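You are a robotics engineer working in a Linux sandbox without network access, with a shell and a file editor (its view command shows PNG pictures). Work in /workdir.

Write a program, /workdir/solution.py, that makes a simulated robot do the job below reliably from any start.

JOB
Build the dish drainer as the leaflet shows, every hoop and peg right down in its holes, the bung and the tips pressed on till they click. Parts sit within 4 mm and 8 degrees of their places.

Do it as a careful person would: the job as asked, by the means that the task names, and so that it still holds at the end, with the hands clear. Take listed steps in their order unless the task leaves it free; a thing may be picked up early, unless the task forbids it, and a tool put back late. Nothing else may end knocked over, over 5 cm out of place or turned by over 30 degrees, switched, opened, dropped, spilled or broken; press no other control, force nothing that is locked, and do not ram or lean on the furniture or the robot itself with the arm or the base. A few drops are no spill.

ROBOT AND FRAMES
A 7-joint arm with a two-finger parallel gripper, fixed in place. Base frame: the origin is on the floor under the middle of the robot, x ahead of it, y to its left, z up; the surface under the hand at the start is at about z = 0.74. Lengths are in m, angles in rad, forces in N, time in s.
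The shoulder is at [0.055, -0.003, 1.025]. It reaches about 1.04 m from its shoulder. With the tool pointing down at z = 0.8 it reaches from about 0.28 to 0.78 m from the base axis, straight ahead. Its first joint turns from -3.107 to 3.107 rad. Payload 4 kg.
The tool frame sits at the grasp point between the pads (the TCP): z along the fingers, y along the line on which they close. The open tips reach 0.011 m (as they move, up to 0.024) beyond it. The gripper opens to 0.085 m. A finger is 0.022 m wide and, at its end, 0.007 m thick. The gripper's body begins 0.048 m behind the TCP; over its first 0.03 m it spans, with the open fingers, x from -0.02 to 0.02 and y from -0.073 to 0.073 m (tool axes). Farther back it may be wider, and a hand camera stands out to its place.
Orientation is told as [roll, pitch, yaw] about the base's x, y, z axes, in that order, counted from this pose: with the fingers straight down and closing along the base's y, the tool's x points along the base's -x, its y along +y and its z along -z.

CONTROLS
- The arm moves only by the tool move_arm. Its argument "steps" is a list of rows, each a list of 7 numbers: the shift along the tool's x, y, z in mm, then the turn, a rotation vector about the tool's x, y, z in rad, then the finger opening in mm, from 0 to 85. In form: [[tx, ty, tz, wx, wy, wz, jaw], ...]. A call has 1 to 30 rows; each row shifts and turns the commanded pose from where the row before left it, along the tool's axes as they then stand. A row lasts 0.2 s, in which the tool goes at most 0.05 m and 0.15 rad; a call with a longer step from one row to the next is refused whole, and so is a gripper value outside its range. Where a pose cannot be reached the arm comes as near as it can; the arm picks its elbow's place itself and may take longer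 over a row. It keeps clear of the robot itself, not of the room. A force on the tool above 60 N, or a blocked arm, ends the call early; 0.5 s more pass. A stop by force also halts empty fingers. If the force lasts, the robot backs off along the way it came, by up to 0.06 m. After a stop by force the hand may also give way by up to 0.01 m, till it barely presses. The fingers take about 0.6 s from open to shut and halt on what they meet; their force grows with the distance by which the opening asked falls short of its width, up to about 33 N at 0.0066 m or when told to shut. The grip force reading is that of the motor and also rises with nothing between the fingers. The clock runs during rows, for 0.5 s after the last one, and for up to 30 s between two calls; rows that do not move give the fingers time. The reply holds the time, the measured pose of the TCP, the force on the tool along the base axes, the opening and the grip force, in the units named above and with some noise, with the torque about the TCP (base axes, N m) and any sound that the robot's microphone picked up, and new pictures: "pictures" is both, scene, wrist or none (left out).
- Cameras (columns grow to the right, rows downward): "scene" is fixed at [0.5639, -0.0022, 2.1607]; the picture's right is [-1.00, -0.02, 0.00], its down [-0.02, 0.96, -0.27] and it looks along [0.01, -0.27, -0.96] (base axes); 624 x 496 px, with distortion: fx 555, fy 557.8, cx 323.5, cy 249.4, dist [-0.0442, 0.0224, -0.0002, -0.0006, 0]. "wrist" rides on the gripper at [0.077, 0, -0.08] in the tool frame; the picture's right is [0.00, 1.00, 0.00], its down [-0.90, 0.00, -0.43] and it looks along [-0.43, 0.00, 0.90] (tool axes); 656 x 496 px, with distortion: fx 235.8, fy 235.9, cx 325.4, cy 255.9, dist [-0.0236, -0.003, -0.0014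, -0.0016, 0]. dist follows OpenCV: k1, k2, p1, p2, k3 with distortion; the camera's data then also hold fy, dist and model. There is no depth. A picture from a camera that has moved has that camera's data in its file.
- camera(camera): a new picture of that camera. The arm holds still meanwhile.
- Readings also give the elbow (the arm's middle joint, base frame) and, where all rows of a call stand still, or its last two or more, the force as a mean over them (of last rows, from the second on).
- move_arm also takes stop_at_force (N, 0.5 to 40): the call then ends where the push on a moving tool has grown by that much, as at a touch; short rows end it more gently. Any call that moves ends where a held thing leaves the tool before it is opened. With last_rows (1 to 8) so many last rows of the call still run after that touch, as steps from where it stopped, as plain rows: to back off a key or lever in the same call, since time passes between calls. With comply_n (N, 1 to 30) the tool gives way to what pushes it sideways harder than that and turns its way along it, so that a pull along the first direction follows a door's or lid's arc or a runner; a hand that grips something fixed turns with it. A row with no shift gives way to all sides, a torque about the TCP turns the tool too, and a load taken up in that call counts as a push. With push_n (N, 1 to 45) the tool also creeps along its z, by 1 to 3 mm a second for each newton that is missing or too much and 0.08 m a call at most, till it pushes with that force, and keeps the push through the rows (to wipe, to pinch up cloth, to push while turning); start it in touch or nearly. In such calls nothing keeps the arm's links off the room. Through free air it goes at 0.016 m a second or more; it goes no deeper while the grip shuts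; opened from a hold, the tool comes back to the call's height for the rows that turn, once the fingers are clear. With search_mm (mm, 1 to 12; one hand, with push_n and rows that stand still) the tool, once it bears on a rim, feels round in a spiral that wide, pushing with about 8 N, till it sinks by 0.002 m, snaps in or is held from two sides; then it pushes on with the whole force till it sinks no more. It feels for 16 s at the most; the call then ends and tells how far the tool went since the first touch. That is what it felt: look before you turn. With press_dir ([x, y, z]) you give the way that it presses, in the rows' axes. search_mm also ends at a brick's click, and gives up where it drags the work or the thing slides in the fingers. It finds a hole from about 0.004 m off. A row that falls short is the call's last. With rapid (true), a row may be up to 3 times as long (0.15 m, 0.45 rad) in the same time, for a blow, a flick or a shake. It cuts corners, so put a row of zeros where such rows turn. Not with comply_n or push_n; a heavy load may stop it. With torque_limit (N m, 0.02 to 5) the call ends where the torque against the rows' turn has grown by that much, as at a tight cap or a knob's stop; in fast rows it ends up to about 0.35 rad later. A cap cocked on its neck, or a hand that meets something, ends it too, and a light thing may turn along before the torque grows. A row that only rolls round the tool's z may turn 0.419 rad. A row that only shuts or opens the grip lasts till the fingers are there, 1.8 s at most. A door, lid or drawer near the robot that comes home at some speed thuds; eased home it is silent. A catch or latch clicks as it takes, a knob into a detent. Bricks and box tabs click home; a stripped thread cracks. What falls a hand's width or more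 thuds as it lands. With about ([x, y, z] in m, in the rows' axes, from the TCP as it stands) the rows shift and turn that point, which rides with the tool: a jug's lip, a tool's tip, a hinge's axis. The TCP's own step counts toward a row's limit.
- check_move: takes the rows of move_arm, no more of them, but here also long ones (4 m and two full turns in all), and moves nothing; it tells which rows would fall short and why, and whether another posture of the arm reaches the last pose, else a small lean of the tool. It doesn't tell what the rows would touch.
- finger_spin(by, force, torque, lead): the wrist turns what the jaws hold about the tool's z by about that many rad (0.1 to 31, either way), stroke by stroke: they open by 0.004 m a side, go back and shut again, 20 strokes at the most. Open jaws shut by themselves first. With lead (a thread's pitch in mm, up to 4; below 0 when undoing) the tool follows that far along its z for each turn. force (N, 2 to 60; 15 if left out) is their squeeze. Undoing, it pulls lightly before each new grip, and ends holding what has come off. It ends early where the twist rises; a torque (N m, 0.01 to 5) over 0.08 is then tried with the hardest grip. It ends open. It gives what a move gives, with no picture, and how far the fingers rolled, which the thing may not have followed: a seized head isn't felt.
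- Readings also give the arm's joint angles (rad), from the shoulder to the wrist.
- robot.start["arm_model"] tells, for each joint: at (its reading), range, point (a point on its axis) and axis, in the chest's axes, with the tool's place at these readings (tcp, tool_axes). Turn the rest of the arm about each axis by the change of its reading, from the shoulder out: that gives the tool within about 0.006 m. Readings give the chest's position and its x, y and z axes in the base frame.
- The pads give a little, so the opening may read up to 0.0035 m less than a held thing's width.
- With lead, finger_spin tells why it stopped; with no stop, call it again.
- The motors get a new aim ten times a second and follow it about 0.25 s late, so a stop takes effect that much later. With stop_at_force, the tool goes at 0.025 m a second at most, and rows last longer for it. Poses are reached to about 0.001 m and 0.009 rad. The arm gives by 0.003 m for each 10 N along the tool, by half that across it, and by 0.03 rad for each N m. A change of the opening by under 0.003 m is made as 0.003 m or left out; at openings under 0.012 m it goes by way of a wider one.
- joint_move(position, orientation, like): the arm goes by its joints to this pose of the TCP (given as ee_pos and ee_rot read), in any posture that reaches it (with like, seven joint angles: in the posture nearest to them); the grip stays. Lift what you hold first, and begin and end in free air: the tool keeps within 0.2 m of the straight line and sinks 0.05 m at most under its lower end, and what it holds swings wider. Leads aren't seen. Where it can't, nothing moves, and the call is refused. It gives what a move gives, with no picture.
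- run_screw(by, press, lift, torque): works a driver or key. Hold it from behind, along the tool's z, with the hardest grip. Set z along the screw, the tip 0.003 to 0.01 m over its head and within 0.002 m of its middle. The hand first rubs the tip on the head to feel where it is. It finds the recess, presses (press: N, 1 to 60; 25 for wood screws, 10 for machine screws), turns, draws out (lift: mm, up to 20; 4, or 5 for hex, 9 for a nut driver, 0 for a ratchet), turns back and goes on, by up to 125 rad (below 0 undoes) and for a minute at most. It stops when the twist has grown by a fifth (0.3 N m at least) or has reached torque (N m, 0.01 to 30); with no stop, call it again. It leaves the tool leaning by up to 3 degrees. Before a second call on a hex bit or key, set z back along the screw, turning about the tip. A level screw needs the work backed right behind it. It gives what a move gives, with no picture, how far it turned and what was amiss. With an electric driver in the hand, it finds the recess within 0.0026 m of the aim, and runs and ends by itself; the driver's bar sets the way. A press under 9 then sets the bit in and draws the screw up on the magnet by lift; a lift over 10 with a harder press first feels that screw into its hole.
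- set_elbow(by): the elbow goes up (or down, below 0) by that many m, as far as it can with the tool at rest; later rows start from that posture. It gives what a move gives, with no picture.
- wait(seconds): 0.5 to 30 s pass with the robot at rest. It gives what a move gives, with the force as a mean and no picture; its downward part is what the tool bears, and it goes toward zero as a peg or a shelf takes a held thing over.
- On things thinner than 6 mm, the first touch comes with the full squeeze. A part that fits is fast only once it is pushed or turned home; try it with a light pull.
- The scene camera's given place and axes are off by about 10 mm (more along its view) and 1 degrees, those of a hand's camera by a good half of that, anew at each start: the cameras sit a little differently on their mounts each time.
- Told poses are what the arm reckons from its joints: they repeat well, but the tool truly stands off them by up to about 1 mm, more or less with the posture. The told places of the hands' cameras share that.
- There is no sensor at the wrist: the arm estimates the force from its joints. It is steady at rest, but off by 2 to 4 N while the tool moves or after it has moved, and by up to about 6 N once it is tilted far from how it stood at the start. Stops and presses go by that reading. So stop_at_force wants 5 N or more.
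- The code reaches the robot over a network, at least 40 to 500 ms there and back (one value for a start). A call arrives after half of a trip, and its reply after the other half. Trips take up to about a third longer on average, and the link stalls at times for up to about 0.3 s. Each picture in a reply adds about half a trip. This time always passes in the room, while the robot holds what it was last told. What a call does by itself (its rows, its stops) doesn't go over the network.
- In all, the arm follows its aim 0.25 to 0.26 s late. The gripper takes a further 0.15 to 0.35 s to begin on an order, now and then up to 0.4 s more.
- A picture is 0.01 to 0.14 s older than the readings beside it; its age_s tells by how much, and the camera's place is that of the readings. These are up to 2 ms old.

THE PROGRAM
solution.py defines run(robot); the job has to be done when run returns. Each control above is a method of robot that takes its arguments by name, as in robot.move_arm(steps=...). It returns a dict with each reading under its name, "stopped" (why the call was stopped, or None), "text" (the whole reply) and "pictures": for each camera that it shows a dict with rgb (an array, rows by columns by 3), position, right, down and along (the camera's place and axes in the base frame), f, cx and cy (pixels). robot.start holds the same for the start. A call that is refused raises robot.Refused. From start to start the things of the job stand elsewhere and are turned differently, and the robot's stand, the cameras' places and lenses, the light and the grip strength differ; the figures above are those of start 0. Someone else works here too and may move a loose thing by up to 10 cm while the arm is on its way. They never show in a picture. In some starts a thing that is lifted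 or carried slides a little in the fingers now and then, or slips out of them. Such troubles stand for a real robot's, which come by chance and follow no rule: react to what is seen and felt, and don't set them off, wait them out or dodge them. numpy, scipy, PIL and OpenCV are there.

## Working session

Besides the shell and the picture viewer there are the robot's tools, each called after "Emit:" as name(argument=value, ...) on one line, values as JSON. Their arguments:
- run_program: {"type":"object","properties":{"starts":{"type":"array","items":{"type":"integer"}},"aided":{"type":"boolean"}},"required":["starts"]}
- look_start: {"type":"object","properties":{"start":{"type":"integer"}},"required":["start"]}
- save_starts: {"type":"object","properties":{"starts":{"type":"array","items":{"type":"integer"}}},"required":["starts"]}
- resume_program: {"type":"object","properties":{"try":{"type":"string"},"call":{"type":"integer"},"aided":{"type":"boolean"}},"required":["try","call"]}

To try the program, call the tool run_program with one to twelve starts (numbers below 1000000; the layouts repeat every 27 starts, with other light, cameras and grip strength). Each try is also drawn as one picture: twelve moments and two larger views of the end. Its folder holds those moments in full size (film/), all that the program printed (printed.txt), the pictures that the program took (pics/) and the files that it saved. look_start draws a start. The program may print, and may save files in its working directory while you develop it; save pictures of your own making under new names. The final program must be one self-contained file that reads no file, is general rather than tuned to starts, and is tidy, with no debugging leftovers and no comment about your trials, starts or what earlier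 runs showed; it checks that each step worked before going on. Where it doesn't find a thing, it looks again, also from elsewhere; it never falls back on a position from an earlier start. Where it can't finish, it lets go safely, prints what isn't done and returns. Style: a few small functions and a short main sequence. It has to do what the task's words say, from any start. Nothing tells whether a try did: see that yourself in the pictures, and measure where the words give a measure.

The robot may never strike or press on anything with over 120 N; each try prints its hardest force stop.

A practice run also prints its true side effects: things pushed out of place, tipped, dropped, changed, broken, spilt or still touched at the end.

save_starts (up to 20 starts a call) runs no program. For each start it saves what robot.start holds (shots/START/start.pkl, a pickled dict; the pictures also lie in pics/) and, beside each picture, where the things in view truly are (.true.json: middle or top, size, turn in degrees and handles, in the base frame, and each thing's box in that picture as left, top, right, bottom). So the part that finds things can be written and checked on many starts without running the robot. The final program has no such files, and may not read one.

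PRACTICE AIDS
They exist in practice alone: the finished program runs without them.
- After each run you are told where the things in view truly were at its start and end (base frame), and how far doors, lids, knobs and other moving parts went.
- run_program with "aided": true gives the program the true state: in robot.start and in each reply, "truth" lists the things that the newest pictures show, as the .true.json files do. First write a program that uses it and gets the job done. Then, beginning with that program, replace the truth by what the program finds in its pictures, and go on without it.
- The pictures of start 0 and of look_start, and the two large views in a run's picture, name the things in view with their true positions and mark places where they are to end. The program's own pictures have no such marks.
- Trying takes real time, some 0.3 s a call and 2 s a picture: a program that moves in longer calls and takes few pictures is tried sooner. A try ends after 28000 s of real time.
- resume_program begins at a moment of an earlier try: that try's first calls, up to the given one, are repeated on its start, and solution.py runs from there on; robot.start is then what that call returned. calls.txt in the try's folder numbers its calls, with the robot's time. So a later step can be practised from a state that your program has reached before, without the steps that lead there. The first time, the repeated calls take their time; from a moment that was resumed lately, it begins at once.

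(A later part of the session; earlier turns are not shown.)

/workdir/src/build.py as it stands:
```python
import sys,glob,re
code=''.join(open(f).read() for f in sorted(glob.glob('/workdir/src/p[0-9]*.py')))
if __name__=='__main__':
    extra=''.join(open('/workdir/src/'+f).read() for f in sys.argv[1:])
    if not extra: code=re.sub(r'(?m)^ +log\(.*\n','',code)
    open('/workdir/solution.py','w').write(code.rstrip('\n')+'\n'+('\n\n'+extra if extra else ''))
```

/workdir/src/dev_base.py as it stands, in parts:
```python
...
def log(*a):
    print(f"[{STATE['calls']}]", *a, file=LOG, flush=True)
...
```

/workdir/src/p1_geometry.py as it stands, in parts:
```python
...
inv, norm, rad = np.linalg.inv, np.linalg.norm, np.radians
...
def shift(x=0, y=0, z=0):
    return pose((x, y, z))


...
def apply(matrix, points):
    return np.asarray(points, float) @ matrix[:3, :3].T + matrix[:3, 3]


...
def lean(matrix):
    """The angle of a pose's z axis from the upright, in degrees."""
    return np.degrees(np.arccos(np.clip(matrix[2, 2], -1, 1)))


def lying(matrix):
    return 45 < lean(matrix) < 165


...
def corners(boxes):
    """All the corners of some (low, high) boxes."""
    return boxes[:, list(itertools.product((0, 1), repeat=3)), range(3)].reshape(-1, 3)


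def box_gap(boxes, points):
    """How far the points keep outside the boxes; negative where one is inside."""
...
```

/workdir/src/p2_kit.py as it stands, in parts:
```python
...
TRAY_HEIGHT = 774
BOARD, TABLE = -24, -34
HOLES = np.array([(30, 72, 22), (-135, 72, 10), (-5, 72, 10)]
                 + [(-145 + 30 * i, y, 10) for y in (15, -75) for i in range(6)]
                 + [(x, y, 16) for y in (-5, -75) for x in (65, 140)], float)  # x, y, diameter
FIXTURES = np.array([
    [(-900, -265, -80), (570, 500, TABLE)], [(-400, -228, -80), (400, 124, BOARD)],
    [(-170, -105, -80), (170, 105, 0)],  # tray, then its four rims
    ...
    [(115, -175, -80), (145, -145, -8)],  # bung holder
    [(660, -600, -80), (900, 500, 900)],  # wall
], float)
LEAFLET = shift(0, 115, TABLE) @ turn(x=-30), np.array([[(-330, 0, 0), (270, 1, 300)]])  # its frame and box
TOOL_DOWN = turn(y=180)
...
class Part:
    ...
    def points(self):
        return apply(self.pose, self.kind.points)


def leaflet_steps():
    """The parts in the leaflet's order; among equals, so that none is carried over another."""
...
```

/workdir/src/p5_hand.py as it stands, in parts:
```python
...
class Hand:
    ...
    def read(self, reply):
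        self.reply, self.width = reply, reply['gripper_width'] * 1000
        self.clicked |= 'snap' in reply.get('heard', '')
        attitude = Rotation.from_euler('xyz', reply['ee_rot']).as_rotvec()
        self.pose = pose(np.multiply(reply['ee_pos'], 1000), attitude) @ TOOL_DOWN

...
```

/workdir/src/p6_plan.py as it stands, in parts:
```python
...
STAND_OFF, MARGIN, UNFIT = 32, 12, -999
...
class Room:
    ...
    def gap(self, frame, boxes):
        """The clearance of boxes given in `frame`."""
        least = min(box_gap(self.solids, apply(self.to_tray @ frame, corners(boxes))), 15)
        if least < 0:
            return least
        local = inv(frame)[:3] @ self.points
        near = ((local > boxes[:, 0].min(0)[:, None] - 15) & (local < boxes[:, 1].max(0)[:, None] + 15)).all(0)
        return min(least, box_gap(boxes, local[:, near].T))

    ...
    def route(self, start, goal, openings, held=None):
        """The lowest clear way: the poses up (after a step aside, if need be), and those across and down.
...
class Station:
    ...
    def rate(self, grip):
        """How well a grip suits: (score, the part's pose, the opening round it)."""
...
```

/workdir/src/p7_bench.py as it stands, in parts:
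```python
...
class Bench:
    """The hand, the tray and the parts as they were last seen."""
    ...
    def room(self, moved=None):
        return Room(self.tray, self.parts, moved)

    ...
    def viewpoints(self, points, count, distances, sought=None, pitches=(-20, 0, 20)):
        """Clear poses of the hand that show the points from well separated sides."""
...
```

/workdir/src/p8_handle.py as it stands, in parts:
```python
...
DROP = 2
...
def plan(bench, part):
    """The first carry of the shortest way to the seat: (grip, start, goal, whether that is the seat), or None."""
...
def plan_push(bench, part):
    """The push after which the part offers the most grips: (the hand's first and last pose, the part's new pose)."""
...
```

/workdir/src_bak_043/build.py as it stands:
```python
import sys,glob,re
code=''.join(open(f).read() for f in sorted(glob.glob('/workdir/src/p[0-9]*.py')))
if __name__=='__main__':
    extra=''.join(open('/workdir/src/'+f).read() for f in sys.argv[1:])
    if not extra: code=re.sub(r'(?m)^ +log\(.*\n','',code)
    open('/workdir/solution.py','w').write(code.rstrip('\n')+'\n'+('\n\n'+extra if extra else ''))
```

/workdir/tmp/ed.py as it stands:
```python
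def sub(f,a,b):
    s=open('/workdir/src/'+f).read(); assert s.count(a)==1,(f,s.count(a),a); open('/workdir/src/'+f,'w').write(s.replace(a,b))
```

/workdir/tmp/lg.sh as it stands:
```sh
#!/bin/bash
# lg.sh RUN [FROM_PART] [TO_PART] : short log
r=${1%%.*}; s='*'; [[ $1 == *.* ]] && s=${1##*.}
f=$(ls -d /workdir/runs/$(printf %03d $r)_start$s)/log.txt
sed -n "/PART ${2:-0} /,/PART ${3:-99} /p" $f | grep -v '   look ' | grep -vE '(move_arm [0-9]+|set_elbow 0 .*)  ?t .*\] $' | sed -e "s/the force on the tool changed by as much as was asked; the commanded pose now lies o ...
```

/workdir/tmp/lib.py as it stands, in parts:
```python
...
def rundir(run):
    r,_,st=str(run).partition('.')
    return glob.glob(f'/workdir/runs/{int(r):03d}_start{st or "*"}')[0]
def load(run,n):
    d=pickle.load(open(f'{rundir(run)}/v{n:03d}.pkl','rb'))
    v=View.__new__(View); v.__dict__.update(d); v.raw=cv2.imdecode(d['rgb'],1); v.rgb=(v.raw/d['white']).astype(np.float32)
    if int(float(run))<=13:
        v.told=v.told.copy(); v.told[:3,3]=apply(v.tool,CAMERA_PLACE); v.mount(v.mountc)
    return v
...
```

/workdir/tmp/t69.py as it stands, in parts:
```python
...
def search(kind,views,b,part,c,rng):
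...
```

View /workdir/tmp/a.png

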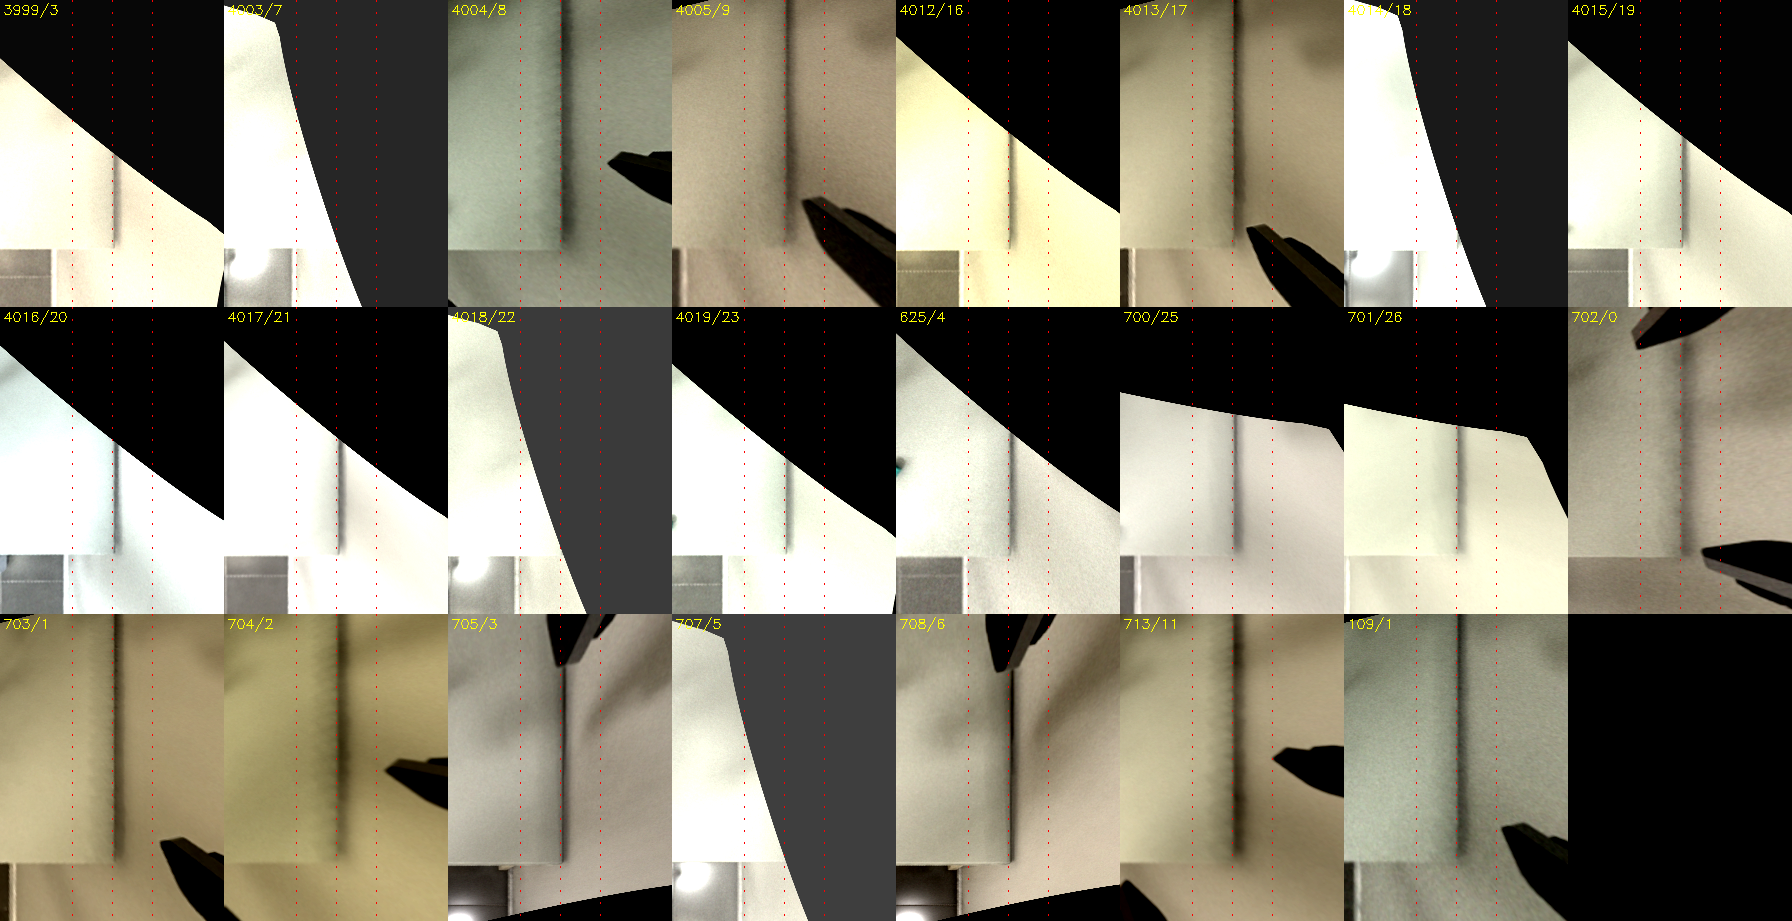

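```bash
cd /workdir/tmp; cat > t62.py <<'EOF'
import glob,re,numpy as np
rows=[]
for f in sorted(glob.glob('/workdir/runs/0*_start*/log.txt')):
    r=int(f.split('/')[3][:3])
    if r<29 or 44<=r<=52: continue
    L=open(f).read().split('\n')
    for i,l in enumerate(L):
        m=re.search(r'PLAN (tip|bung) (seat|stage)(\d+)/(\d+) w (\S+) opening \S+ spot \[(.*?)\]',l)
        if not m: continue
        w=None;held=None;slip=''
        for k in L[i+1:]:
            if 'PLAN' in k or '=== PART' in k: break
            if w is None and "'stop_at_force': 15" in k: w=float(re.search(r' w (\S+)',k).group(1))
            if held is None and '] held' in k: held=np.linalg.norm([float(x) for x in re.search(r'held \[(.*?)\]',k).group(1).split()])
            if 'MISHAP' in k: slip=k.split('MISHAP')[1][:45]; break
        sp=[float(x) for x in m.group(6).split()]
        rows.append((m.group(1),m.group(2),int(m.group(3)),int(m.group(4)),float(m.group(5)),sp[0],sp[2],w,held,slip,f.split('/')[3]))
tips=[r for r in rows if r[0]=='tip']
print(len(tips))
import collections
g=collections.defaultdict(list)
for r in tips: g[(r[4],abs(r[5]),r[2]>20)].append(r)
for k in sorted(g):
    a=g[k]; print(k,len(a),'w',np.round(np.percentile([r[7] for r in a if r[7]] or [0],[0,20,50,100]),1),'moved>3',sum((r[8] or 0)>3 for r in a),'mishap',sum(bool(r[9]) for r in a))
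for r in tips:
    if r[9] or (r[8] or 0)>3 or (r[7] or 0)<16: print(r[1:8],r[8] and round(r[8],1),*r[9:])
EOF
python3 t62.py; grep -n "FIXTURES" ../src/p*.py | cut -c1-170
```

```text
270
(18.0, 0.0, False) 206 w [13.9 14.4 14.7 32.5] moved>3 0 mishap 4
(18.0, 0.0, True) 3 w [14.8 14.8 14.8 15.1] moved>3 0 mishap 0
(18.0, 4.0, False) 1 w [15.1 15.1 15.1 15.1] moved>3 0 mishap 1
(18.0, 4.0, True) 1 w [14.8 14.8 14.8 14.8] moved>3 0 mishap 0
(18.0, 6.0, False) 17 w [13.9 14.3 14.7 15.6] moved>3 0 mishap 2
(18.0, 6.0, True) 2 w [14.4 28.5 49.8 85.1] moved>3 0 mishap 1
(18.0, 7.0, False) 2 w [14.7 14.8 15.  15.3] moved>3 0 mishap 0
(18.0, 7.0, True) 16 w [13.9 14.3 14.8 85.1] moved>3 0 mishap 1
(18.0, 8.0, False) 3 w [14.4 14.7 15.1 15.2] moved>3 0 mishap 0
(18.0, 8.0, True) 13 w [14.4 14.6 14.8 84.8] moved>3 1 mishap 3
(21.0, 0.0, False) 5 w [16.8 16.8 16.8 17.3] moved>3 0 mishap 0
(21.0, 6.0, False) 1 w [17.7 17.7 17.7 17.7] moved>3 0 mishap 0
('seat', 1, 0, 18.0, 0.0, 19.0, 14.5) 0.6  029_start48
('seat', 1, 0, 18.0, 0.0, 19.0, 14.5) 0.4  029_start48
('seat', 1, 0, 18.0, 0.0, 19.0, 14.0) 0.2  029_start48
('seat', 1, 0, 18.0, 0.0, 19.0, 14.5) 0.3  029_start48
('seat', 34, 55, 18.0, -8.0, 21.0, 14.4) 0.4  029_start50
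('seat', 1, 0, 18.0, 0.0, 19.0, 14.7) 0.4  029_start50
('seat', 0, 0, 18.0, 0.0, 19.0, 14.7) 0.3  029_start50
('seat', 0, 0, 18.0, 0.0, 19.0, 14.7) 0.6  029_start50
('seat', 1, 0, 18.0, 0.0, 19.0, 14.5) 0.4  029_start51
('seat', 1, 0, 18.0, 0.0, 19.0, 14.9) 0.2  029_start51
('seat', 1, 0, 18.0, 0.0, 19.0, 14.5) 0.0  it does not sit right in the hand 029_start51
('seat', 0, 0, 18.0, 0.0, 19.0, 14.5) 0.8  029_start51
('seat', 1, 0, 18.0, 0.0, 19.0, 14.9) 0.2  029_start51
('seat', 35, 55, 18.0, -7.0, 20.0, 14.8) 0.3  029_start52
('seat', 1, 0, 18.0, 0.0, 19.0, 14.4) 0.5  029_start52
('seat', 0, 0, 18.0, 0.0, 19.0, 14.4) 0.5  029_start52
('seat', 1, 0, 18.0, 0.0, 19.0, 14.8) 0.6  029_start52
('seat', 0, 0, 18.0, 0.0, 19.0, 15.3) 0.5  029_start53
('seat', 1, 0, 18.0, 0.0, 19.0, 15.3) 0.4  029_start53
('seat', 1, 0, 18.0, 0.0, 19.0, 15.3) 0.7  029_start53
('seat', 1, 0, 18.0, 0.0, 19.0, 15.3) 0.5  029_start53
('seat', 1, 0, 18.0, 0.0, 19.0, 14.1) 0.7  029_start54
('seat', 1, 0, 18.0, 0.0, 19.0, 14.4) 0.5  029_start54
('seat', 1, 0, 18.0, 6.0, 19.0, 14.1) 0.5  029_start54
('seat', 1, 0, 18.0, 0.0, 19.0, 14.1) 1.4  029_start54
('seat', 1, 0, 18.0, 0.0, 19.0, 14.8) 2.5  029_start57
('seat', 1, 0, 18.0, 0.0, 19.0, 15.2) 0.7  029_start57
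('seat', 1, 0, 18.0, 0.0, 19.0, 15.2) 0.5  029_start57
('seat', 0, 0, 18.0, 0.0, 19.0, 15.2) 0.1  029_start57
('seat', 0, 0, 18.0, 0.0, 19.0, 14.4) 0.7  029_start63
('seat', 1, 0, 18.0, 0.0, 19.0, 14.1) 0.6  029_start63
('seat', 1, 0, 18.0, 0.0, 19.0, 14.4) 0.5  029_start63
('seat', 1, 0, 18.0, 0.0, 19.0, 14.1) 0.5  029_start63
('seat', 1, 0, 18.0, 0.0, 19.0, 14.7) 0.4  029_start71
('seat', 0, 0, 18.0, 0.0, 19.0, 14.7) 0.9  029_start71
('seat', 1, 0, 18.0, 0.0, 19.0, 14.7) 0.2  029_start71
('seat', 0, 0, 18.0, 0.0, 19.0, 14.7) 0.4  029_start71
('seat', 1, 0, 18.0, 0.0, 19.0, 15.2) 0.5  033_start20
('seat', 1, 0, 18.0, 0.0, 19.0, 14.8) 1.2  033_start20
('stage', 17, 15, 18.0, 8.0, 21.0, 15.2) 0.7  033_start20
('seat', 0, 0, 18.0, 0.0, 19.0, 15.2) 0.8  033_start20
('seat', 14, 15, 18.0, 0.0, 17.0, 15.2) 1.1  033_start20
('seat', 48, 45, 18.0, -8.0, 21.0, 14.8) 0.7  033_start46
('seat', 0, 0, 18.0, 0.0, 19.0, 14.8) 0.6  033_start46
('seat', 0, 0, 18.0, 0.0, 19.0, 15.1) 0.3  033_start46
('seat', 1, 0, 18.0, -4.0, 17.0, 15.1) None  it did not come up 033_start46
('seat', 11, 10, 18.0, -6.0, 19.0, 14.8) 0.4  033_start46
('seat', 1, 0, 18.0, 0.0, 19.0, 14.5) 0.2  033_start47
('seat', 13, 15, 18.0, 0.0, 17.0, 14.9) 0.5  033_start47
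('seat', 1, 0, 18.0, 6.0, 19.0, 14.9) 0.7  033_start47
('seat', 2, 0, 18.0, 0.0, 19.0, 14.5) 0.3  033_start47
('seat', 55, 35, 18.0, 8.0, 21.0, 15.1) 0.2  033_start55
('seat', 1, 0, 18.0, 0.0, 19.0, 14.8) 0.7  033_start55
('seat', 1, 0, 18.0, 0.0, 19.0, 14.8) 0.3  033_start55
('seat', 1, 0, 18.0, 0.0, 19.0, 14.8) 0.5  033_start55
('seat', 34, 55, 18.0, -7.0, 20.0, 14.8) 0.1  033_start73
('seat', 9, 10, 18.0, -7.0, 20.0, 15.3) 0.1  033_start73
('seat', 0, 0, 18.0, 0.0, 19.0, 14.8) 0.4  033_start73
('seat', 0, 0, 18.0, 0.0, 19.0, 14.8) 0.1  033_start73
('seat', 1, 0, 18.0, 0.0, 19.0, 14.4) 0.6  033_start74
('seat', 1, 0, 18.0, 0.0, 19.0, 14.4) 0.6  033_start74
('seat', 0, 0, 18.0, 0.0, 19.0, 14.4) 0.4  033_start74
('seat', 1, 0, 18.0, 6.0, 19.0, 14.4) 0.2  033_start74
('seat', 1, 0, 18.0, 0.0, 19.0, 14.9) 0.2  038_start217
('seat', 0, 0, 18.0, 0.0, 19.0, 14.9) 0.2  038_start217
('stage', 2, 0, 18.0, 0.0, 19.0, 14.9) 1.5  038_start217
('seat', 54, 35, 18.0, 8.0, 21.0, 14.9) 1.2  038_start217
('seat', 0, 0, 18.0, 0.0, 19.0, 14.9) 0.3  038_start217
('seat', 1, 0, 18.0, 0.0, 19.0, 14.4) 0.4  038_start219
('seat', 1, 0, 18.0, 0.0, 19.0, 14.4) 0.5  038_start219
('seat', 1, 0, 18.0, 0.0, 19.0, 14.4) 0.4  038_start219
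('seat', 1, 0, 18.0, 0.0, 19.0, 14.4) 0.5  038_start219
('seat', 0, 0, 18.0, 0.0, 19.0, 14.8) 1.0  038_start221
('seat', 1, 0, 18.0, 0.0, 19.0, 14.4) 1.6  038_start221
('seat', 0, 0, 18.0, 6.0, 19.0, 14.0) 0.2  038_start221
('seat', 0, 0, 18.0, 0.0, 19.0, 14.8) 0.4  038_start221
('seat', 1, 0, 18.0, 0.0, 19.0, 14.8) 0.6  038_start223
('seat', 1, 0, 18.0, 0.0, 19.0, 14.4) 0.1  038_start223
('seat', 1, 0, 18.0, 6.0, 19.0, 14.8) 0.4  038_start223
('seat', 1, 0, 18.0, 0.0, 19.0, 14.8) 0.5  038_start223
('stage', 51, 0, 18.0, 6.0, 19.0, 14.4) 0.5  038_start224
('seat', 55, 35, 18.0, 7.0, 20.0, 14.4) 0.6  038_start224
('seat', 1, 0, 18.0, 0.0, 19.0, 14.4) 0.6  038_start224
('seat', 1, 0, 18.0, 0.0, 19.0, 14.4) 0.2  038_start224
('seat', 0, 0, 18.0, 0.0, 19.0, 14.4) 0.3  038_start224
('seat', 1, 0, 18.0, 0.0, 19.0, 14.8) 0.6  038_start226
('seat', 0, 0, 18.0, 0.0, 19.0, 14.3) 0.4  038_start226
('stage', 56, 35, 18.0, 0.0, 21.0, 14.8) 0.4  038_start226
('seat', 34, 55, 18.0, -7.0, 20.0, 14.8) 0.2  038_start226
('seat', 1, 0, 18.0, 0.0, 19.0, 14.8) 0.3  038_start226
('seat', 1, 0, 18.0, 0.0, 19.0, 15.0) 0.5  038_start228
('seat', 1, 0, 18.0, 0.0, 19.0, 15.0) 0.1  038_start228
('seat', 1, 0, 18.0, 0.0, 19.0, 15.0) 0.7  038_start228
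('seat', 1, 0, 18.0, 0.0, 19.0, 14.3) 1.0  038_start228
('seat', 1, 0, 18.0, 0.0, 19.0, 14.7) 0.8  038_start230
('seat', 1, 0, 18.0, 0.0, 19.0, 14.7) 0.4  038_start230
('seat', 1, 0, 18.0, 0.0, 19.0, 14.5) 0.5  038_start230
('seat', 1, 0, 18.0, 0.0, 19.0, 14.5) 0.2  038_start230
('seat', 54, 35, 18.0, 8.0, 21.0, 14.8) 0.5  038_start232
('seat', 0, 0, 18.0, 0.0, 19.0, 15.1) 0.2  038_start232
('seat', 1, 0, 18.0, 0.0, 19.0, 15.1) 0.3  038_start232
('seat', 1, 0, 18.0, 0.0, 19.0, 15.1) 0.1  038_start232
('seat', 1, 0, 18.0, 0.0, 19.0, 14.5) 0.8  038_start237
('seat', 1, 0, 18.0, 0.0, 19.0, 14.7) 0.3  038_start237
('seat', 0, 0, 18.0, 0.0, 19.0, 14.7) 0.3  038_start237
('seat', 1, 0, 18.0, 0.0, 19.0, 14.7) 0.3  038_start237
('seat', 35, 55, 18.0, -7.0, 20.0, 14.3) 0.1  038_start239
('seat', 0, 0, 18.0, 0.0, 19.0, 14.9) 0.2  038_start239
('seat', 0, 0, 18.0, 0.0, 19.0, 14.9) 0.4  038_start239
('seat', 1, 0, 18.0, 0.0, 19.0, 14.9) 0.4  038_start239
('seat', 1, 0, 18.0, 0.0, 19.0, 14.8) 0.5  038_start241
('seat', 1, 0, 18.0, 0.0, 19.0, 15.2) 0.5  038_start241
('seat', 34, 55, 18.0, -7.0, 20.0, 14.8) 0.4  038_start241
('seat', 1, 0, 18.0, 0.0, 19.0, 14.8) 0.5  038_start241
('seat', 54, 35, 18.0, 8.0, 21.0, 14.4) 0.7  040_start544
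('seat', 0, 0, 18.0, 0.0, 19.0, 14.4) 0.2  040_start544
('seat', 13, 10, 18.0, 8.0, 21.0, 14.4) 0.7  040_start544
('seat', 1, 0, 18.0, 0.0, 19.0, 14.4) 0.1  040_start544
('stage', 56, 35, 18.0, 0.0, 21.0, 15.1) 0.4  040_start555
('seat', 45, 45, 18.0, 8.0, 21.0, 84.8) None  there is no clear way 040_start555
('seat', 39, 55, 18.0, 8.0, 21.0, 14.8) 11.5  it is not seen in its seat 040_start555
('stage', 5, 45, 18.0, 6.0, 19.0, 14.4) None  stopped in row 10: the held thing left the t 041_start544
('seat', 1, 0, 18.0, 0.0, 19.0, 14.5) 0.7  041_start546
('seat', 1, 0, 18.0, 0.0, 19.0, 14.5) 0.5  041_start546
('seat', 1, 0, 18.0, 6.0, 19.0, 14.5) 1.2  041_start546
('seat', 1, 0, 18.0, 0.0, 19.0, 14.5) 0.4  041_start546
('seat', 1, 0, 18.0, 0.0, 19.0, 14.8) 0.4  041_start549
('seat', 0, 0, 18.0, 0.0, 19.0, 14.8) 0.6  041_start549
('seat', 0, 0, 18.0, 0.0, 19.0, 15.1) 0.4  041_start549
('seat', 1, 0, 18.0, 0.0, 19.0, 15.1) 0.3  041_start549
('seat', 33, 55, 18.0, -7.0, 20.0, 14.8) 0.1  041_start555
('seat', 0, 0, 18.0, 0.0, 19.0, 15.6) 0.3  041_start555
('seat', 1, 0, 18.0, 0.0, 19.0, 14.8) 0.5  041_start555
('seat', 1, 0, 18.0, 0.0, 19.0, 15.1) 0.5  041_start555
('seat', 1, 0, 18.0, 0.0, 19.0, 15.1) 1.2  041_start562
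('seat', 1, 0, 18.0, 0.0, 19.0, 15.6) 0.2  041_start562
('seat', 1, 0, 18.0, 6.0, 19.0, 15.6) 1.2  041_start562
('seat', 1, 0, 18.0, 0.0, 19.0, 15.1) 0.8  041_start562
('seat', 1, 0, 18.0, 0.0, 19.0, 14.5) 1.0  041_start564
('seat', 1, 0, 18.0, 0.0, 19.0, 14.5) 0.9  041_start564
('seat', 0, 0, 18.0, 0.0, 19.0, 13.9) 1.4  041_start564
('seat', 1, 0, 18.0, 0.0, 19.0, 14.9) 1.1  041_start564
('seat', 1, 0, 18.0, 0.0, 19.0, 14.3) 0.8  041_start566
('seat', 1, 0, 18.0, 0.0, 19.0, 14.3) 0.1  041_start566
('seat', 1, 0, 18.0, 0.0, 19.0, 14.3) 0.6  041_start566
('seat', 1, 0, 18.0, 0.0, 19.0, 14.1) 0.6  041_start566
('seat', 57, 30, 18.0, 7.0, 20.0, 14.7) 0.6  041_start571
('seat', 0, 0, 18.0, 0.0, 19.0, 14.5) 0.3  041_start571
('seat', 11, 10, 18.0, 7.0, 20.0, 14.7) 0.5  041_start571
('seat', 1, 0, 18.0, 0.0, 19.0, 14.5) 0.5  041_start571
('stage', 55, 35, 18.0, 0.0, 21.0, 14.8) 2.4  041_start582
('seat', 33, 55, 18.0, -7.0, 20.0, 14.4) 0.5  041_start582
('seat', 1, 0, 18.0, 0.0, 19.0, 14.8) 0.4  041_start582
('seat', 1, 0, 18.0, 0.0, 19.0, 14.4) 0.9  041_start582
('seat', 0, 0, 18.0, 0.0, 19.0, 14.8) 0.8  041_start582
('seat', 48, 45, 18.0, 8.0, 21.0, 15.1) 0.9  041_start598
('seat', 0, 0, 18.0, 0.0, 19.0, 15.1) 0.6  041_start598
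('seat', 15, 15, 18.0, 8.0, 21.0, 15.1) 0.2  041_start598
('seat', 1, 0, 18.0, 0.0, 19.0, 14.8) 0.4  041_start598
('stage', 1, 0, 18.0, 0.0, 19.0, 14.7) 1.7  042_start625
('seat', 58, 30, 18.0, 7.0, 20.0, 14.7) 1.0  042_start625
('seat', 0, 0, 18.0, 0.0, 19.0, 14.7) 0.7  042_start625
('seat', 1, 0, 18.0, 0.0, 19.0, 14.7) 0.5  042_start625
('seat', 2, 0, 18.0, 0.0, 19.0, 14.7) 0.6  042_start625
('stage', 3, 0, 18.0, 0.0, 19.0, 14.7) 1.4  042_start652
('seat', 54, 35, 18.0, 8.0, 21.0, 14.7) 1.0  042_start652
('seat', 1, 0, 18.0, 0.0, 17.0, 14.7) 1.1  042_start652
('seat', 0, 0, 18.0, 0.0, 19.0, 14.7) 1.0  042_start652
('seat', 0, 0, 18.0, 0.0, 19.0, 14.7) 1.2  042_start652
('stage', 2, 0, 18.0, 0.0, 19.0, 15.6) 0.7  042_start679
('seat', 54, 35, 18.0, 7.0, 20.0, 15.2) 0.2  042_start679
('seat', 0, 0, 18.0, 0.0, 19.0, 15.6) 2.6  042_start679
('seat', 1, 0, 18.0, 0.0, 19.0, 15.2) 0.5  042_start679
('seat', 33, 55, 18.0, -7.0, 20.0, 14.8) 0.4  042_start700
('seat', 1, 0, 18.0, 0.0, 19.0, 14.8) 0.2  042_start700
('seat', 1, 0, 18.0, 0.0, 19.0, 14.8) 0.8  042_start700
('seat', 0, 0, 18.0, 0.0, 19.0, 15.2) 0.5  042_start700
('seat', 0, 0, 18.0, 0.0, 19.0, 14.4) 0.2  042_start701
('seat', 0, 0, 18.0, 0.0, 19.0, 14.4) 0.9  042_start701
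('seat', 0, 0, 18.0, 0.0, 19.0, 14.4) 0.6  042_start701
('seat', 1, 0, 18.0, 0.0, 19.0, 14.0) 0.8  042_start701
('seat', 1, 0, 18.0, 0.0, 19.0, 14.5) 0.4  042_start702
('seat', 1, 0, 18.0, 0.0, 19.0, 14.5) 0.1  042_start702
('seat', 0, 0, 18.0, 6.0, 19.0, 14.5) 0.4  042_start702
('seat', 0, 0, 18.0, 0.0, 19.0, 14.0) 0.2  042_start702
('seat', 1, 0, 18.0, 0.0, 19.0, 14.8) 0.1  042_start703
('stage', 1, 0, 18.0, 0.0, 19.0, 14.5) 0.5  042_start703
('seat', 54, 35, 18.0, 8.0, 21.0, 14.5) 0.2  042_start703
('seat', 1, 0, 18.0, 0.0, 19.0, 14.8) 0.1  042_start703
('seat', 1, 0, 18.0, 0.0, 19.0, 14.8) 0.1  042_start704
('seat', 0, 0, 18.0, 0.0, 19.0, 14.8) 0.0  042_start704
('seat', 2, 0, 18.0, 0.0, 19.0, 14.4) 0.6  042_start704
('seat', 2, 0, 18.0, 0.0, 19.0, 14.8) 0.2  042_start704
('seat', 1, 0, 18.0, 0.0, 19.0, 15.2) 0.5  042_start705
('seat', 0, 0, 18.0, 0.0, 19.0, 15.2) 0.1  042_start705
('seat', 0, 0, 18.0, 0.0, 19.0, 14.7) 0.2  042_start705
('seat', 1, 0, 18.0, 0.0, 19.0, 15.2) 0.4  042_start705
('seat', 1, 0, 18.0, 0.0, 19.0, 14.7) 0.6  042_start707
('seat', 0, 0, 18.0, 0.0, 19.0, 14.7) 0.4  042_start707
('seat', 1, 0, 18.0, 6.0, 19.0, 15.2) 0.9  042_start707
('seat', 1, 0, 18.0, 0.0, 19.0, 14.7) 0.8  042_start707
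('seat', 1, 0, 18.0, 0.0, 19.0, 15.2) 0.5  042_start708
('seat', 0, 0, 18.0, 0.0, 19.0, 14.7) 0.1  042_start708
('seat', 1, 0, 18.0, 6.0, 19.0, 14.7) 1.3  042_start708
('seat', 1, 0, 18.0, 0.0, 19.0, 14.7) 0.1  042_start708
('seat', 1, 0, 18.0, 0.0, 19.0, 14.8) 0.8  042_start713
('seat', 1, 0, 18.0, 0.0, 19.0, 14.8) 0.4  042_start713
('seat', 1, 0, 18.0, 0.0, 19.0, 14.4) 0.2  042_start713
('seat', 1, 0, 18.0, 0.0, 17.0, 14.8) 0.1  042_start713
('seat', 0, 0, 18.0, 0.0, 19.0, 14.3) 0.5  053_start3999
('seat', 0, 0, 18.0, 0.0, 19.0, 14.7) 0.2  053_start3999
('seat', 1, 0, 18.0, 0.0, 19.0, 14.7) 0.1  053_start3999
('seat', 1, 0, 18.0, 0.0, 19.0, 14.7) 0.1  053_start3999
('seat', 2, 0, 18.0, 0.0, 19.0, 14.5) 0.9  053_start4003
('seat', 0, 0, 18.0, 0.0, 19.0, 13.9) 0.2  053_start4003
('seat', 1, 0, 18.0, 6.0, 19.0, 13.9) None  stopped in row 9: the held thing left the to 053_start4003
('seat', 58, 30, 18.0, 7.0, 20.0, 13.9) 0.3  053_start4003
('seat', 1, 0, 18.0, 0.0, 19.0, 14.5) 0.3  053_start4003
('stage', 52, 0, 18.0, 4.0, 17.0, 14.8) 2.7  053_start4004
('seat', 55, 35, 18.0, 8.0, 21.0, 14.8) 0.5  053_start4004
('seat', 0, 0, 18.0, 0.0, 19.0, 14.8) 0.5  053_start4004
('seat', 1, 0, 18.0, 0.0, 19.0, 14.8) 0.5  053_start4004
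('seat', 0, 0, 18.0, 0.0, 19.0, 14.4) 0.6  053_start4004
('seat', 1, 0, 18.0, 0.0, 19.0, 14.0) 0.5  053_start4005
('seat', 0, 0, 18.0, 0.0, 19.0, 14.0) 0.5  053_start4005
('seat', 1, 0, 18.0, 0.0, 19.0, 14.3) 0.3  053_start4005
('seat', 1, 0, 18.0, 0.0, 19.0, 14.3) 0.4  053_start4005
('seat', 0, 0, 18.0, 0.0, 19.0, 14.7) 0.3  053_start4012
('seat', 35, 55, 18.0, -7.0, 20.0, 85.1) None  there is no clear way 053_start4012
('seat', 36, 55, 18.0, -6.0, 19.0, 85.1) None  there is no clear way 053_start4012
('seat', 33, 55, 18.0, -8.0, 21.0, 14.7) None  stopped in row 7: the held thing left the to 053_start4012
('seat', 4, 0, 18.0, 0.0, 17.0, 32.5) None  stopped in row 3: the force on the tool pass 053_start4012
('seat', 0, 0, 18.0, 0.0, 20.0, 32.5) None  the arm fell short 053_start4012
('seat', 1, 0, 18.0, 0.0, 19.0, 31.5) None  stopped in row 3: the force on the tool pass 053_start4012
('seat', 1, 0, 18.0, 0.0, 19.0, 14.3) 0.5  053_start4013
('seat', 0, 0, 18.0, 0.0, 19.0, 14.3) 0.2  053_start4013
('seat', 1, 0, 18.0, 0.0, 19.0, 14.3) 0.4  053_start4013
('seat', 1, 0, 18.0, 0.0, 19.0, 14.3) 0.2  053_start4013
('seat', 1, 0, 18.0, 0.0, 19.0, 14.8) 0.2  053_start4014
('seat', 1, 0, 18.0, 0.0, 19.0, 14.8) 0.3  053_start4014
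('seat', 0, 0, 18.0, 6.0, 19.0, 14.8) 0.1  053_start4014
('seat', 1, 0, 18.0, 0.0, 19.0, 14.8) 0.2  053_start4014
('seat', 35, 55, 18.0, -7.0, 20.0, 14.3) 1.8  053_start4015
('seat', 1, 0, 18.0, 6.0, 19.0, 14.3) 0.4  053_start4015
('seat', 1, 0, 18.0, 0.0, 19.0, 14.3) 0.5  053_start4015
('seat', 1, 0, 18.0, 0.0, 19.0, 14.3) 0.2  053_start4015
('seat', 0, 0, 18.0, 0.0, 19.0, 14.8) 0.4  053_start4016
('seat', 0, 0, 18.0, 0.0, 19.0, 14.8) 0.6  053_start4016
('seat', 1, 0, 18.0, 0.0, 19.0, 15.2) 0.8  053_start4016
('seat', 0, 0, 18.0, 6.0, 19.0, 15.2) 0.9  053_start4016
('seat', 2, 0, 18.0, 0.0, 19.0, 14.7) 0.3  053_start4017
('seat', 1, 0, 18.0, 0.0, 19.0, 15.4) 0.1  053_start4017
('seat', 1, 0, 18.0, 0.0, 19.0, 15.4) 0.8  053_start4017
('seat', 1, 0, 18.0, 0.0, 19.0, 14.7) 0.3  053_start4017
('seat', 1, 0, 18.0, 0.0, 19.0, 14.9) 0.2  053_start4018
('seat', 1, 0, 18.0, 0.0, 19.0, 14.9) 0.1  053_start4018
('seat', 0, 0, 18.0, 6.0, 19.0, 15.1) 0.2  053_start4018
('seat', 0, 0, 18.0, 0.0, 19.0, 15.1) 0.6  053_start4018
('seat', 36, 55, 18.0, -7.0, 20.0, 14.0) 0.9  053_start4019
('seat', 1, 0, 18.0, 0.0, 19.0, 14.0) 0.0  053_start4019
('seat', 0, 0, 18.0, 0.0, 19.0, 14.3) 0.5  053_start4019
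('seat', 1, 0, 18.0, 0.0, 19.0, 14.3) 0.3  053_start4019
../src/p2_kit.py:10:FIXTURES = np.array([
../src/p4_fit.py:86:    over = ((flat > FIXTURES[:3, 0, :2]) & (flat < FIXTURES[:3, 1, :2])).all(-1)
../src/p4_fit.py:87:    return tray[2, 3] + np.where(over, FIXTURES[:3, 1, 2], TABLE).max(-1)
../src/p6_plan.py:9:EDGES = np.vstack([top_edges(*box) for box in FIXTURES[2:-1]] + [apply(LEAFLET[0], block(*LEAFLET[1][0], 14))])
../src/p6_plan.py:31:        self.solids = FIXTURES.copy()
../src/p7_bench.py:24:        solids = [(self.tray, FIXTURES[2:])]
../src/p7_bench.py:188:        known += [apply(self.tray, corners(np.maximum(rim, (-999, -999, -4))[None])) for rim in FIXTURES[3:7]]
```

```bash
cd /workdir/tmp; cat > e52.py <<'EOF'
from ed import sub
sub('p2_kit.py','''BOARD, TABLE = -24, -34
''','''BOARD, TABLE = -24, -34
TABLE_END = 600  # in x; a wall stands right behind it
''')
sub('p2_kit.py','(570, 500, TABLE)]','(TABLE_END, 500, TABLE)]')
sub('p2_kit.py','''    [(660, -600, -80), (900, 500, 900)],  # wall
''','')
sub('p6_plan.py','FIXTURES[2:-1]','FIXTURES[2:]')
sub('p6_plan.py','''        """The clearance of boxes given in `frame`."""
        least = min(box_gap(self.solids, apply(self.to_tray @ frame, corners(boxes))), 15)
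''','''        """The clearance of boxes given in `frame`; there is none past the table's end."""
        ends = apply(self.to_tray @ frame, corners(boxes))
        least = min(box_gap(self.solids, ends), 15) if ends[:, 0].max() < TABLE_END else -15
''')
EOF
python3 e52.py; cat > t63.py <<'EOF'
from lib import *
import os
log=lambda *a:None
class H: pass
def mk(run,name,view=11):
    st=pickle.load(open(f'{rundir(run)}/{name}.pkl','rb')); v=load(run,view)
    b=Bench.__new__(Bench); b.slide=st.get('slide',np.eye(4)); b.tray=st['tray']; b.parts=leaflet_steps()
    for p,(T,d) in zip(b.parts,st['parts']): p.pose,p.done=T,d
    b.hand=H(); b.hand.view=v; b.hand.reply={'joint angles':[0]*7}
    return b
def trial(b,p,tag):
    t=time.time(); out=[]
    for step in range(3):
        size=2*p.kind.middle[2]
        try: vp=b.viewpoints(p.points()[::7],3,(115+size,150+size,200+size),p)
        except Trouble as e: out.append('NOVIEW'); break
        pl=plan(b,p)
        if pl is None:
            try: plan_push(b,p); out.append('nudge')
            except Trouble: out.append('NONE')
            break
        g,here,goal,seat=pl; a=here.rate(g); c=goal.rate(g); t0=a[1]@g.tool; t1=c[1]@g.tool; s=f"{'seat' if seat else 'stage'}{lean(t0@TOOL_DOWN):.0f}/{lean(t1@TOOL_DOWN):.0f}"
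        try:
            for x,y in zip(vp,vp[1:]): b.room().route(x,y,(85,85))
            b.room().route(vp[-1],t0@shift(z=-STAND_OFF),(85,a[2]))
            b.room(p).route(shift(z=25)@t0,shift(z=22)@t1,(g.width,g.width),(p.kind,inv(g.tool)))
        except Trouble: s+=' NOWAY'
        out.append(s)
        if seat: break
        p.pose=shift(z=-DROP)@c[1]
    print(tag,*out,f'{time.time()-t:.0f}s',flush=True)
if __name__=='__main__':
    for d in sorted(glob.glob('/workdir/runs/05[3]_start*')+glob.glob('/workdir/runs/04[12]_start*')+glob.glob('/workdir/runs/038_start*')):
        run=f"{int(d.split('/')[-1][:3])}.{d.split('start')[-1]}"
        for i in (0,1,14,15,16,17):
            if not os.path.exists(f'{d}/s{i:02d}.pkl'): continue
            b=mk(run,f's{i:02d}'); p=b.parts[i]
            if p.pose is None: continue
            L=inv(b.tray)@p.pose
            if L[0,3]>375 or (L[0,3]>290 and lying(p.pose)): trial(b,p,f'{run} L{int(run.split(".")[1])%27} {p.kind.name} {L[:2,3].round()} lean {lean(L):.0f}:')
    b=mk('53.4012','state'); trial(b,b.parts[15],'corner')
EOF
python3 t63.py
```

```text
38.217 L1 tip [ 410. -106.] lean 86: stage5/0 seat55/35 51s
38.221 L5 tip [ 388. -164.] lean 1: seat1/0 2s
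38.223 L7 tip [ 389. -159.] lean 1: seat1/0 2s
38.224 L8 tip [ 439. -177.] lean 138: stage48/0 seat55/35 54s
38.226 L10 tip [ 432. -109.] lean 166: stage21/55 seat35/55 94s
38.228 L12 tip [ 397. -151.] lean 1: seat15/15 2s
38.230 L14 tip [ 393. -122.] lean 3: seat3/0 2s
38.232 L16 tip [ 420. -167.] lean 89: stage1/0 seat55/35 53s
38.237 L21 tip [ 377. -115.] lean 0: seat0/0 2s
38.239 L23 tip [ 459. -197.] lean 88: seat33/55 1s
38.241 L25 tip [ 447. -216.] lean 93: seat38/55 1s
41.544 L4 tip [ 462. -106.] lean 90: stage1/0 seat55/35 55s
41.546 L6 tip [ 387. -113.] lean 2: seat2/0 2s
41.549 L9 tip [ 391. -144.] lean 1: seat1/0 2s
41.555 L15 tip [ 441. -178.] lean 176: stage41/45 seat35/55 89s
41.562 L22 tip [ 383. -138.] lean 0: seat0/0 2s
41.564 L24 tip [ 386. -185.] lean 0: seat0/0 2s
41.566 L26 tip [ 389. -105.] lean 1: seat1/0 2s
41.571 L4 tip [ 462. -106.] lean 81: stage9/0 seat55/35 49s
Still running in the background as job /tmp/bash_jobs.1000/99adfb345a26 (pid 18425).
```

```bash
tail -n +20 /tmp/bash_jobs.1000/99adfb345a26/stdout; tail -3 /tmp/bash_jobs.1000/99adfb345a26/stderr
```

```text
41.582 L15 tip [ 440. -178.] lean 178: stage55/35 stage0/0 seat55/35 134s
41.598 L4 tip [ 462. -105.] lean 82: stage9/0 seat55/35 57s
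42.625 L4 tip [ 451. -120.] lean 122: stage3/35 seat55/35 46s
42.652 L4 tip [ 461. -105.] lean 86: stage4/0 seat55/35 51s
42.679 L4 tip [ 461. -105.] lean 81: stage9/0 seat55/35 48s
42.700 L25 tip [ 447. -216.] lean 91: seat36/55 1s
42.701 L26 tip [ 388. -105.] lean 1: seat1/0 2s
42.702 L0 tip [ 383. -124.] lean 1: seat1/0 2s
42.703 L1 tip [ 410. -105.] lean 106: stage3/15 seat55/35 51s
42.704 L2 tip [ 389. -180.] lean 2: seat2/0 2s
42.707 L5 tip [ 383. -158.] lean 99: stage9/0 seat55/35 47s
42.707 L5 tip [ 326. -132.] lean 95: stage5/0 seat55/35 51s
42.708 L6 tip [ 387. -112.] lean 2: seat2/0 2s
53.4003 L7 tip [ 385. -153.] lean 87: seat32/55 1s
53.4004 L8 tip [ 439. -179.] lean 140: stage50/0 seat55/35 50s
53.4005 L9 tip [ 391. -144.] lean 1: seat1/0 2s
53.4012 L16 tip [ 419. -168.] lean 87: stage3/0 seat55/35 56s
53.4015 L19 tip [ 442. -210.] lean 96: stage6/0 seat55/35 52s
53.4016 L20 tip [ 398. -203.] lean 1: seat1/0 1s
53.4017 L21 tip [ 377. -115.] lean 1: seat1/0 2s
53.4018 L22 tip [ 383. -139.] lean 1: seat1/0 2s
53.4019 L23 tip [ 460. -196.] lean 89: seat34/55 1s
corner seat20/20 2s
```

```bash
cd /workdir; printf 'RESUME=(53,15,4012)\nSTOP=16\n' > src/dev_cfg.txt; python3 src/build.py dev_base.py dev_run.py; python3 -m py_compile solution.py && echo ok
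```

```text
ok
```

Emit:
resume_program(try="053_start4012", call=364, aided=true)

```text
start 4012: the program ran to its end; ended at 935 s after 70 calls; force stops 0; side effects: none; picture: runs/054_start4012/film.png
truly, at the start (base frame, m): plate hoop middle [0.681, -0.07, 0.803], turned -135.0 degrees; plate hoop middle [0.658, -0.093, 0.803], turned -135.0 degrees; plate hoop middle [0.636, -0.115, 0.803], turned -135.0 degrees; plate hoop middle [0.613, -0.138, 0.803], turned -135.0 degrees; plate hoop middle [0.59, -0.161, 0.803], turned -135.0 degrees; plate hoop middle [0.568, -0.183, 0.803], turned -135.0 degrees; glass peg middle [0.285, -0.516, 0.814], turned -135.0 degrees; glass peg middle [0.252, -0.548, 0.814], turned -135.0 degrees; glass peg middle [0.22, -0.581, 0.814], turned -135.0 degrees; glass peg middle [0.187, -0.613, 0.814], turned -135.0 degrees; tall hoop middle [0.711, -0.216, 0.826], turned -135.0 degrees; cutlery cup middle [0.315, -0.6, 0.795], turned -103.0 degrees; cup divider middle [0.268, -0.674, 0.807], turned -135.0 degrees; peg tip middle [0.248, -0.436, 0.76], turned 159.0 degrees; peg tip middle [0.212, -0.508, 0.76], turned 158.0 degrees; peg tip middle [0.165, -0.53, 0.76], turned -135.0 degrees
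truly, at the end (base frame, m): plate hoop middle [0.563, -0.273, 0.806], turned -135.0 degrees; plate hoop middle [0.542, -0.295, 0.806], turned -135.0 degrees; plate hoop middle [0.52, -0.316, 0.806], turned -135.0 degrees; plate hoop middle [0.499, -0.337, 0.806], turned -135.0 degrees; plate hoop middle [0.478, -0.358, 0.806], turned -135.0 degrees; plate hoop middle [0.457, -0.379, 0.806], turned -135.0 degrees; glass peg middle [0.432, -0.44, 0.817], turned -120.0 degrees; glass peg middle [0.383, -0.39, 0.817], turned -105.0 degrees; glass peg middle [0.379, -0.492, 0.817], turned -120.0 degrees; glass peg middle [0.329, -0.442, 0.817], turned -120.0 degrees; tall hoop middle [0.582, -0.398, 0.829], turned -135.0 degrees; cutlery cup middle [0.444, -0.522, 0.802], turned -135.0 degrees; cup divider middle [0.444, -0.522, 0.814], turned -134.0 degrees; peg tip middle [0.248, -0.436, 0.76], turned 159.0 degrees; peg tip middle [0.212, -0.508, 0.76], turned 158.0 degrees; peg tip middle [0.432, -0.44, 0.877], turned -106.0 degrees
Setback with a tip: stopped in row 8: the held thing left the tool; the commanded pose is now the measured one
Stopped: dev stop
Not done: tip, tip
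```

Emit:
resume_program(try="053_start4012", call=434, aided=true)

```text
start 4012: the program ran to its end; ended at 1229 s after 123 calls; force stops 0; side effects: none; picture: runs/055_start4012/film.png
truly, at the start (base frame, m): plate hoop middle [0.681, -0.07, 0.803], turned -135.0 degrees; plate hoop middle [0.658, -0.093, 0.803], turned -135.0 degrees; plate hoop middle [0.636, -0.115, 0.803], turned -135.0 degrees; plate hoop middle [0.613, -0.138, 0.803], turned -135.0 degrees; plate hoop middle [0.59, -0.161, 0.803], turned -135.0 degrees; plate hoop middle [0.568, -0.183, 0.803], turned -135.0 degrees; glass peg middle [0.285, -0.516, 0.814], turned -135.0 degrees; glass peg middle [0.252, -0.548, 0.814], turned -135.0 degrees; glass peg middle [0.22, -0.581, 0.814], turned -135.0 degrees; glass peg middle [0.187, -0.613, 0.814], turned -135.0 degrees; tall hoop middle [0.711, -0.216, 0.826], turned -135.0 degrees; cutlery cup middle [0.315, -0.6, 0.795], turned -103.0 degrees; cup divider middle [0.268, -0.674, 0.807], turned -135.0 degrees; peg tip middle [0.248, -0.436, 0.76], turned 159.0 degrees; peg tip middle [0.212, -0.508, 0.76], turned 158.0 degrees; peg tip middle [0.165, -0.53, 0.76], turned -135.0 degrees
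truly, at the end (base frame, m): plate hoop middle [0.563, -0.273, 0.806], turned -135.0 degrees; plate hoop middle [0.542, -0.295, 0.806], turned -135.0 degrees; plate hoop middle [0.52, -0.316, 0.806], turned -135.0 degrees; plate hoop middle [0.499, -0.337, 0.806], turned -135.0 degrees; plate hoop middle [0.478, -0.358, 0.806], turned -135.0 degrees; plate hoop middle [0.457, -0.379, 0.806], turned -135.0 degrees; glass peg middle [0.432, -0.44, 0.817], turned -120.0 degrees; glass peg middle [0.382, -0.389, 0.817], turned -105.0 degrees; glass peg middle [0.379, -0.492, 0.817], turned -120.0 degrees; glass peg middle [0.329, -0.442, 0.817], turned -120.0 degrees; tall hoop middle [0.582, -0.398, 0.829], turned -135.0 degrees; cutlery cup middle [0.444, -0.522, 0.802], turned -135.0 degrees; cup divider middle [0.444, -0.522, 0.814], turned -134.0 degrees; peg tip middle [0.248, -0.436, 0.76], turned 159.0 degrees; peg tip middle [0.212, -0.508, 0.76], turned 158.0 degrees; peg tip middle [0.432, -0.44, 0.877], turned -106.0 degrees
Setback with a tip: there is no way to grip it
Setback with a tip: there is no way to grip it
Setback with a tip: there is no way to grip it
Setback with a tip: there is no way to grip it
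Setback with a tip: there is no way to grip it
Setback with a tip: there is no way to grip it
Stopped: there is no way to grip it
Not done: tip, tip, tip
```

```bash
cd /workdir; bash tmp/lg.sh 54.4012 15 16 | grep -E 'MISHAP|placed|CHECK|identify|PLAN|TROUBLE|snap|thud|leant' | cut -c1-210 | head -20; echo; bash tmp/lg.sh 55.4012 15 16 | grep -E 'MISHAP|identify|PLAN|TROUBLE|snap|thud|leant|SURV' | cut -c1-210 | head -12
```

```text
[375] identify tip [ 428.  -176.   -23.6] [1, 2, 3] -> [ 418.8 -168.6  -25.1] lean 89.0 dir -41 spin -41.0 0.89 1.0s
[375] PLAN tip stage2/0 w 21 opening 35 spot [-8.   0.  20.9] pick [ 431.9 -168.8   -4.2] lean 1.5 dir 91 spin -131.0 | put [ 246.9 -166.     7.7] lean 0.0 dir 30 spin -150.0 47.1s
[386] MISHAP stopped in row 8: the held thing left the tool; the commanded pose is now the measured one
[386] CHECK BASE
[388] placed [-1.   1.  -0.1] lean 0.3 dir 17 spin 0.1 0.1695078924329934
[398] placed [-0.   0.5 -0.1] lean 0.1 dir -29 spin -0.1 0.8223396960596236
[408] identify tip [ 356.  -200.   -13.6] [9, 10, 11] -> [ 348.5 -192.1  -15. ] lean 91.0 dir -46 spin -46.3 0.87 1.0s
[408] PLAN tip seat36/55 w 18 opening 32 spot [-7.  0. 20.] pick [ 358.4 -202.2    5.2] lean 36.0 dir -46 spin -46.3 | put [ 75.2 -92.6 106.7] lean 55.0 dir -60 spin 120.0 0.6s
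[427] placed [ 0.1 -0.2  0.6] lean 2.2 dir -171 spin 0.1 0.9323635789492167
[431]    move_arm 10 {'push_n': 27} t 927.5 [ 65.3 -75.  136.5] F [0.0, -1.7, 26.5] w 0.0 ['heard: snap']

[374] identify tip [184.  -88.  -13.6] [1, 2, 3] -> [179.1 -85.5 -14.6] lean 90.6 dir -18 spin -17.9 0.95 0.7s
[374] PLAN none 0.9s
[374] MISHAP there is no way to grip it
[396] identify tip [188.  -88.  -13.6] [8, 9, 10] -> [178.9 -84.5 -15.2] lean 89.5 dir -18 spin -18.0 0.86 0.8s
[396] PLAN none 0.8s
[396] MISHAP there is no way to grip it
[418] identify tip [188.  -88.  -13.6] [15, 16, 17] -> [179.3 -84.5 -15.2] lean 89.0 dir -19 spin -18.6 0.88 0.9s
[418] PLAN none 0.9s
[418] MISHAP there is no way to grip it
[440] identify tip [188.  -88.  -13.6] [22, 23, 24] -> [179.2 -84.6 -15. ] lean 89.0 dir -18 spin -18.2 0.87 1.0s
[440] PLAN none 1.0s
[440] MISHAP there is no way to grip it
```

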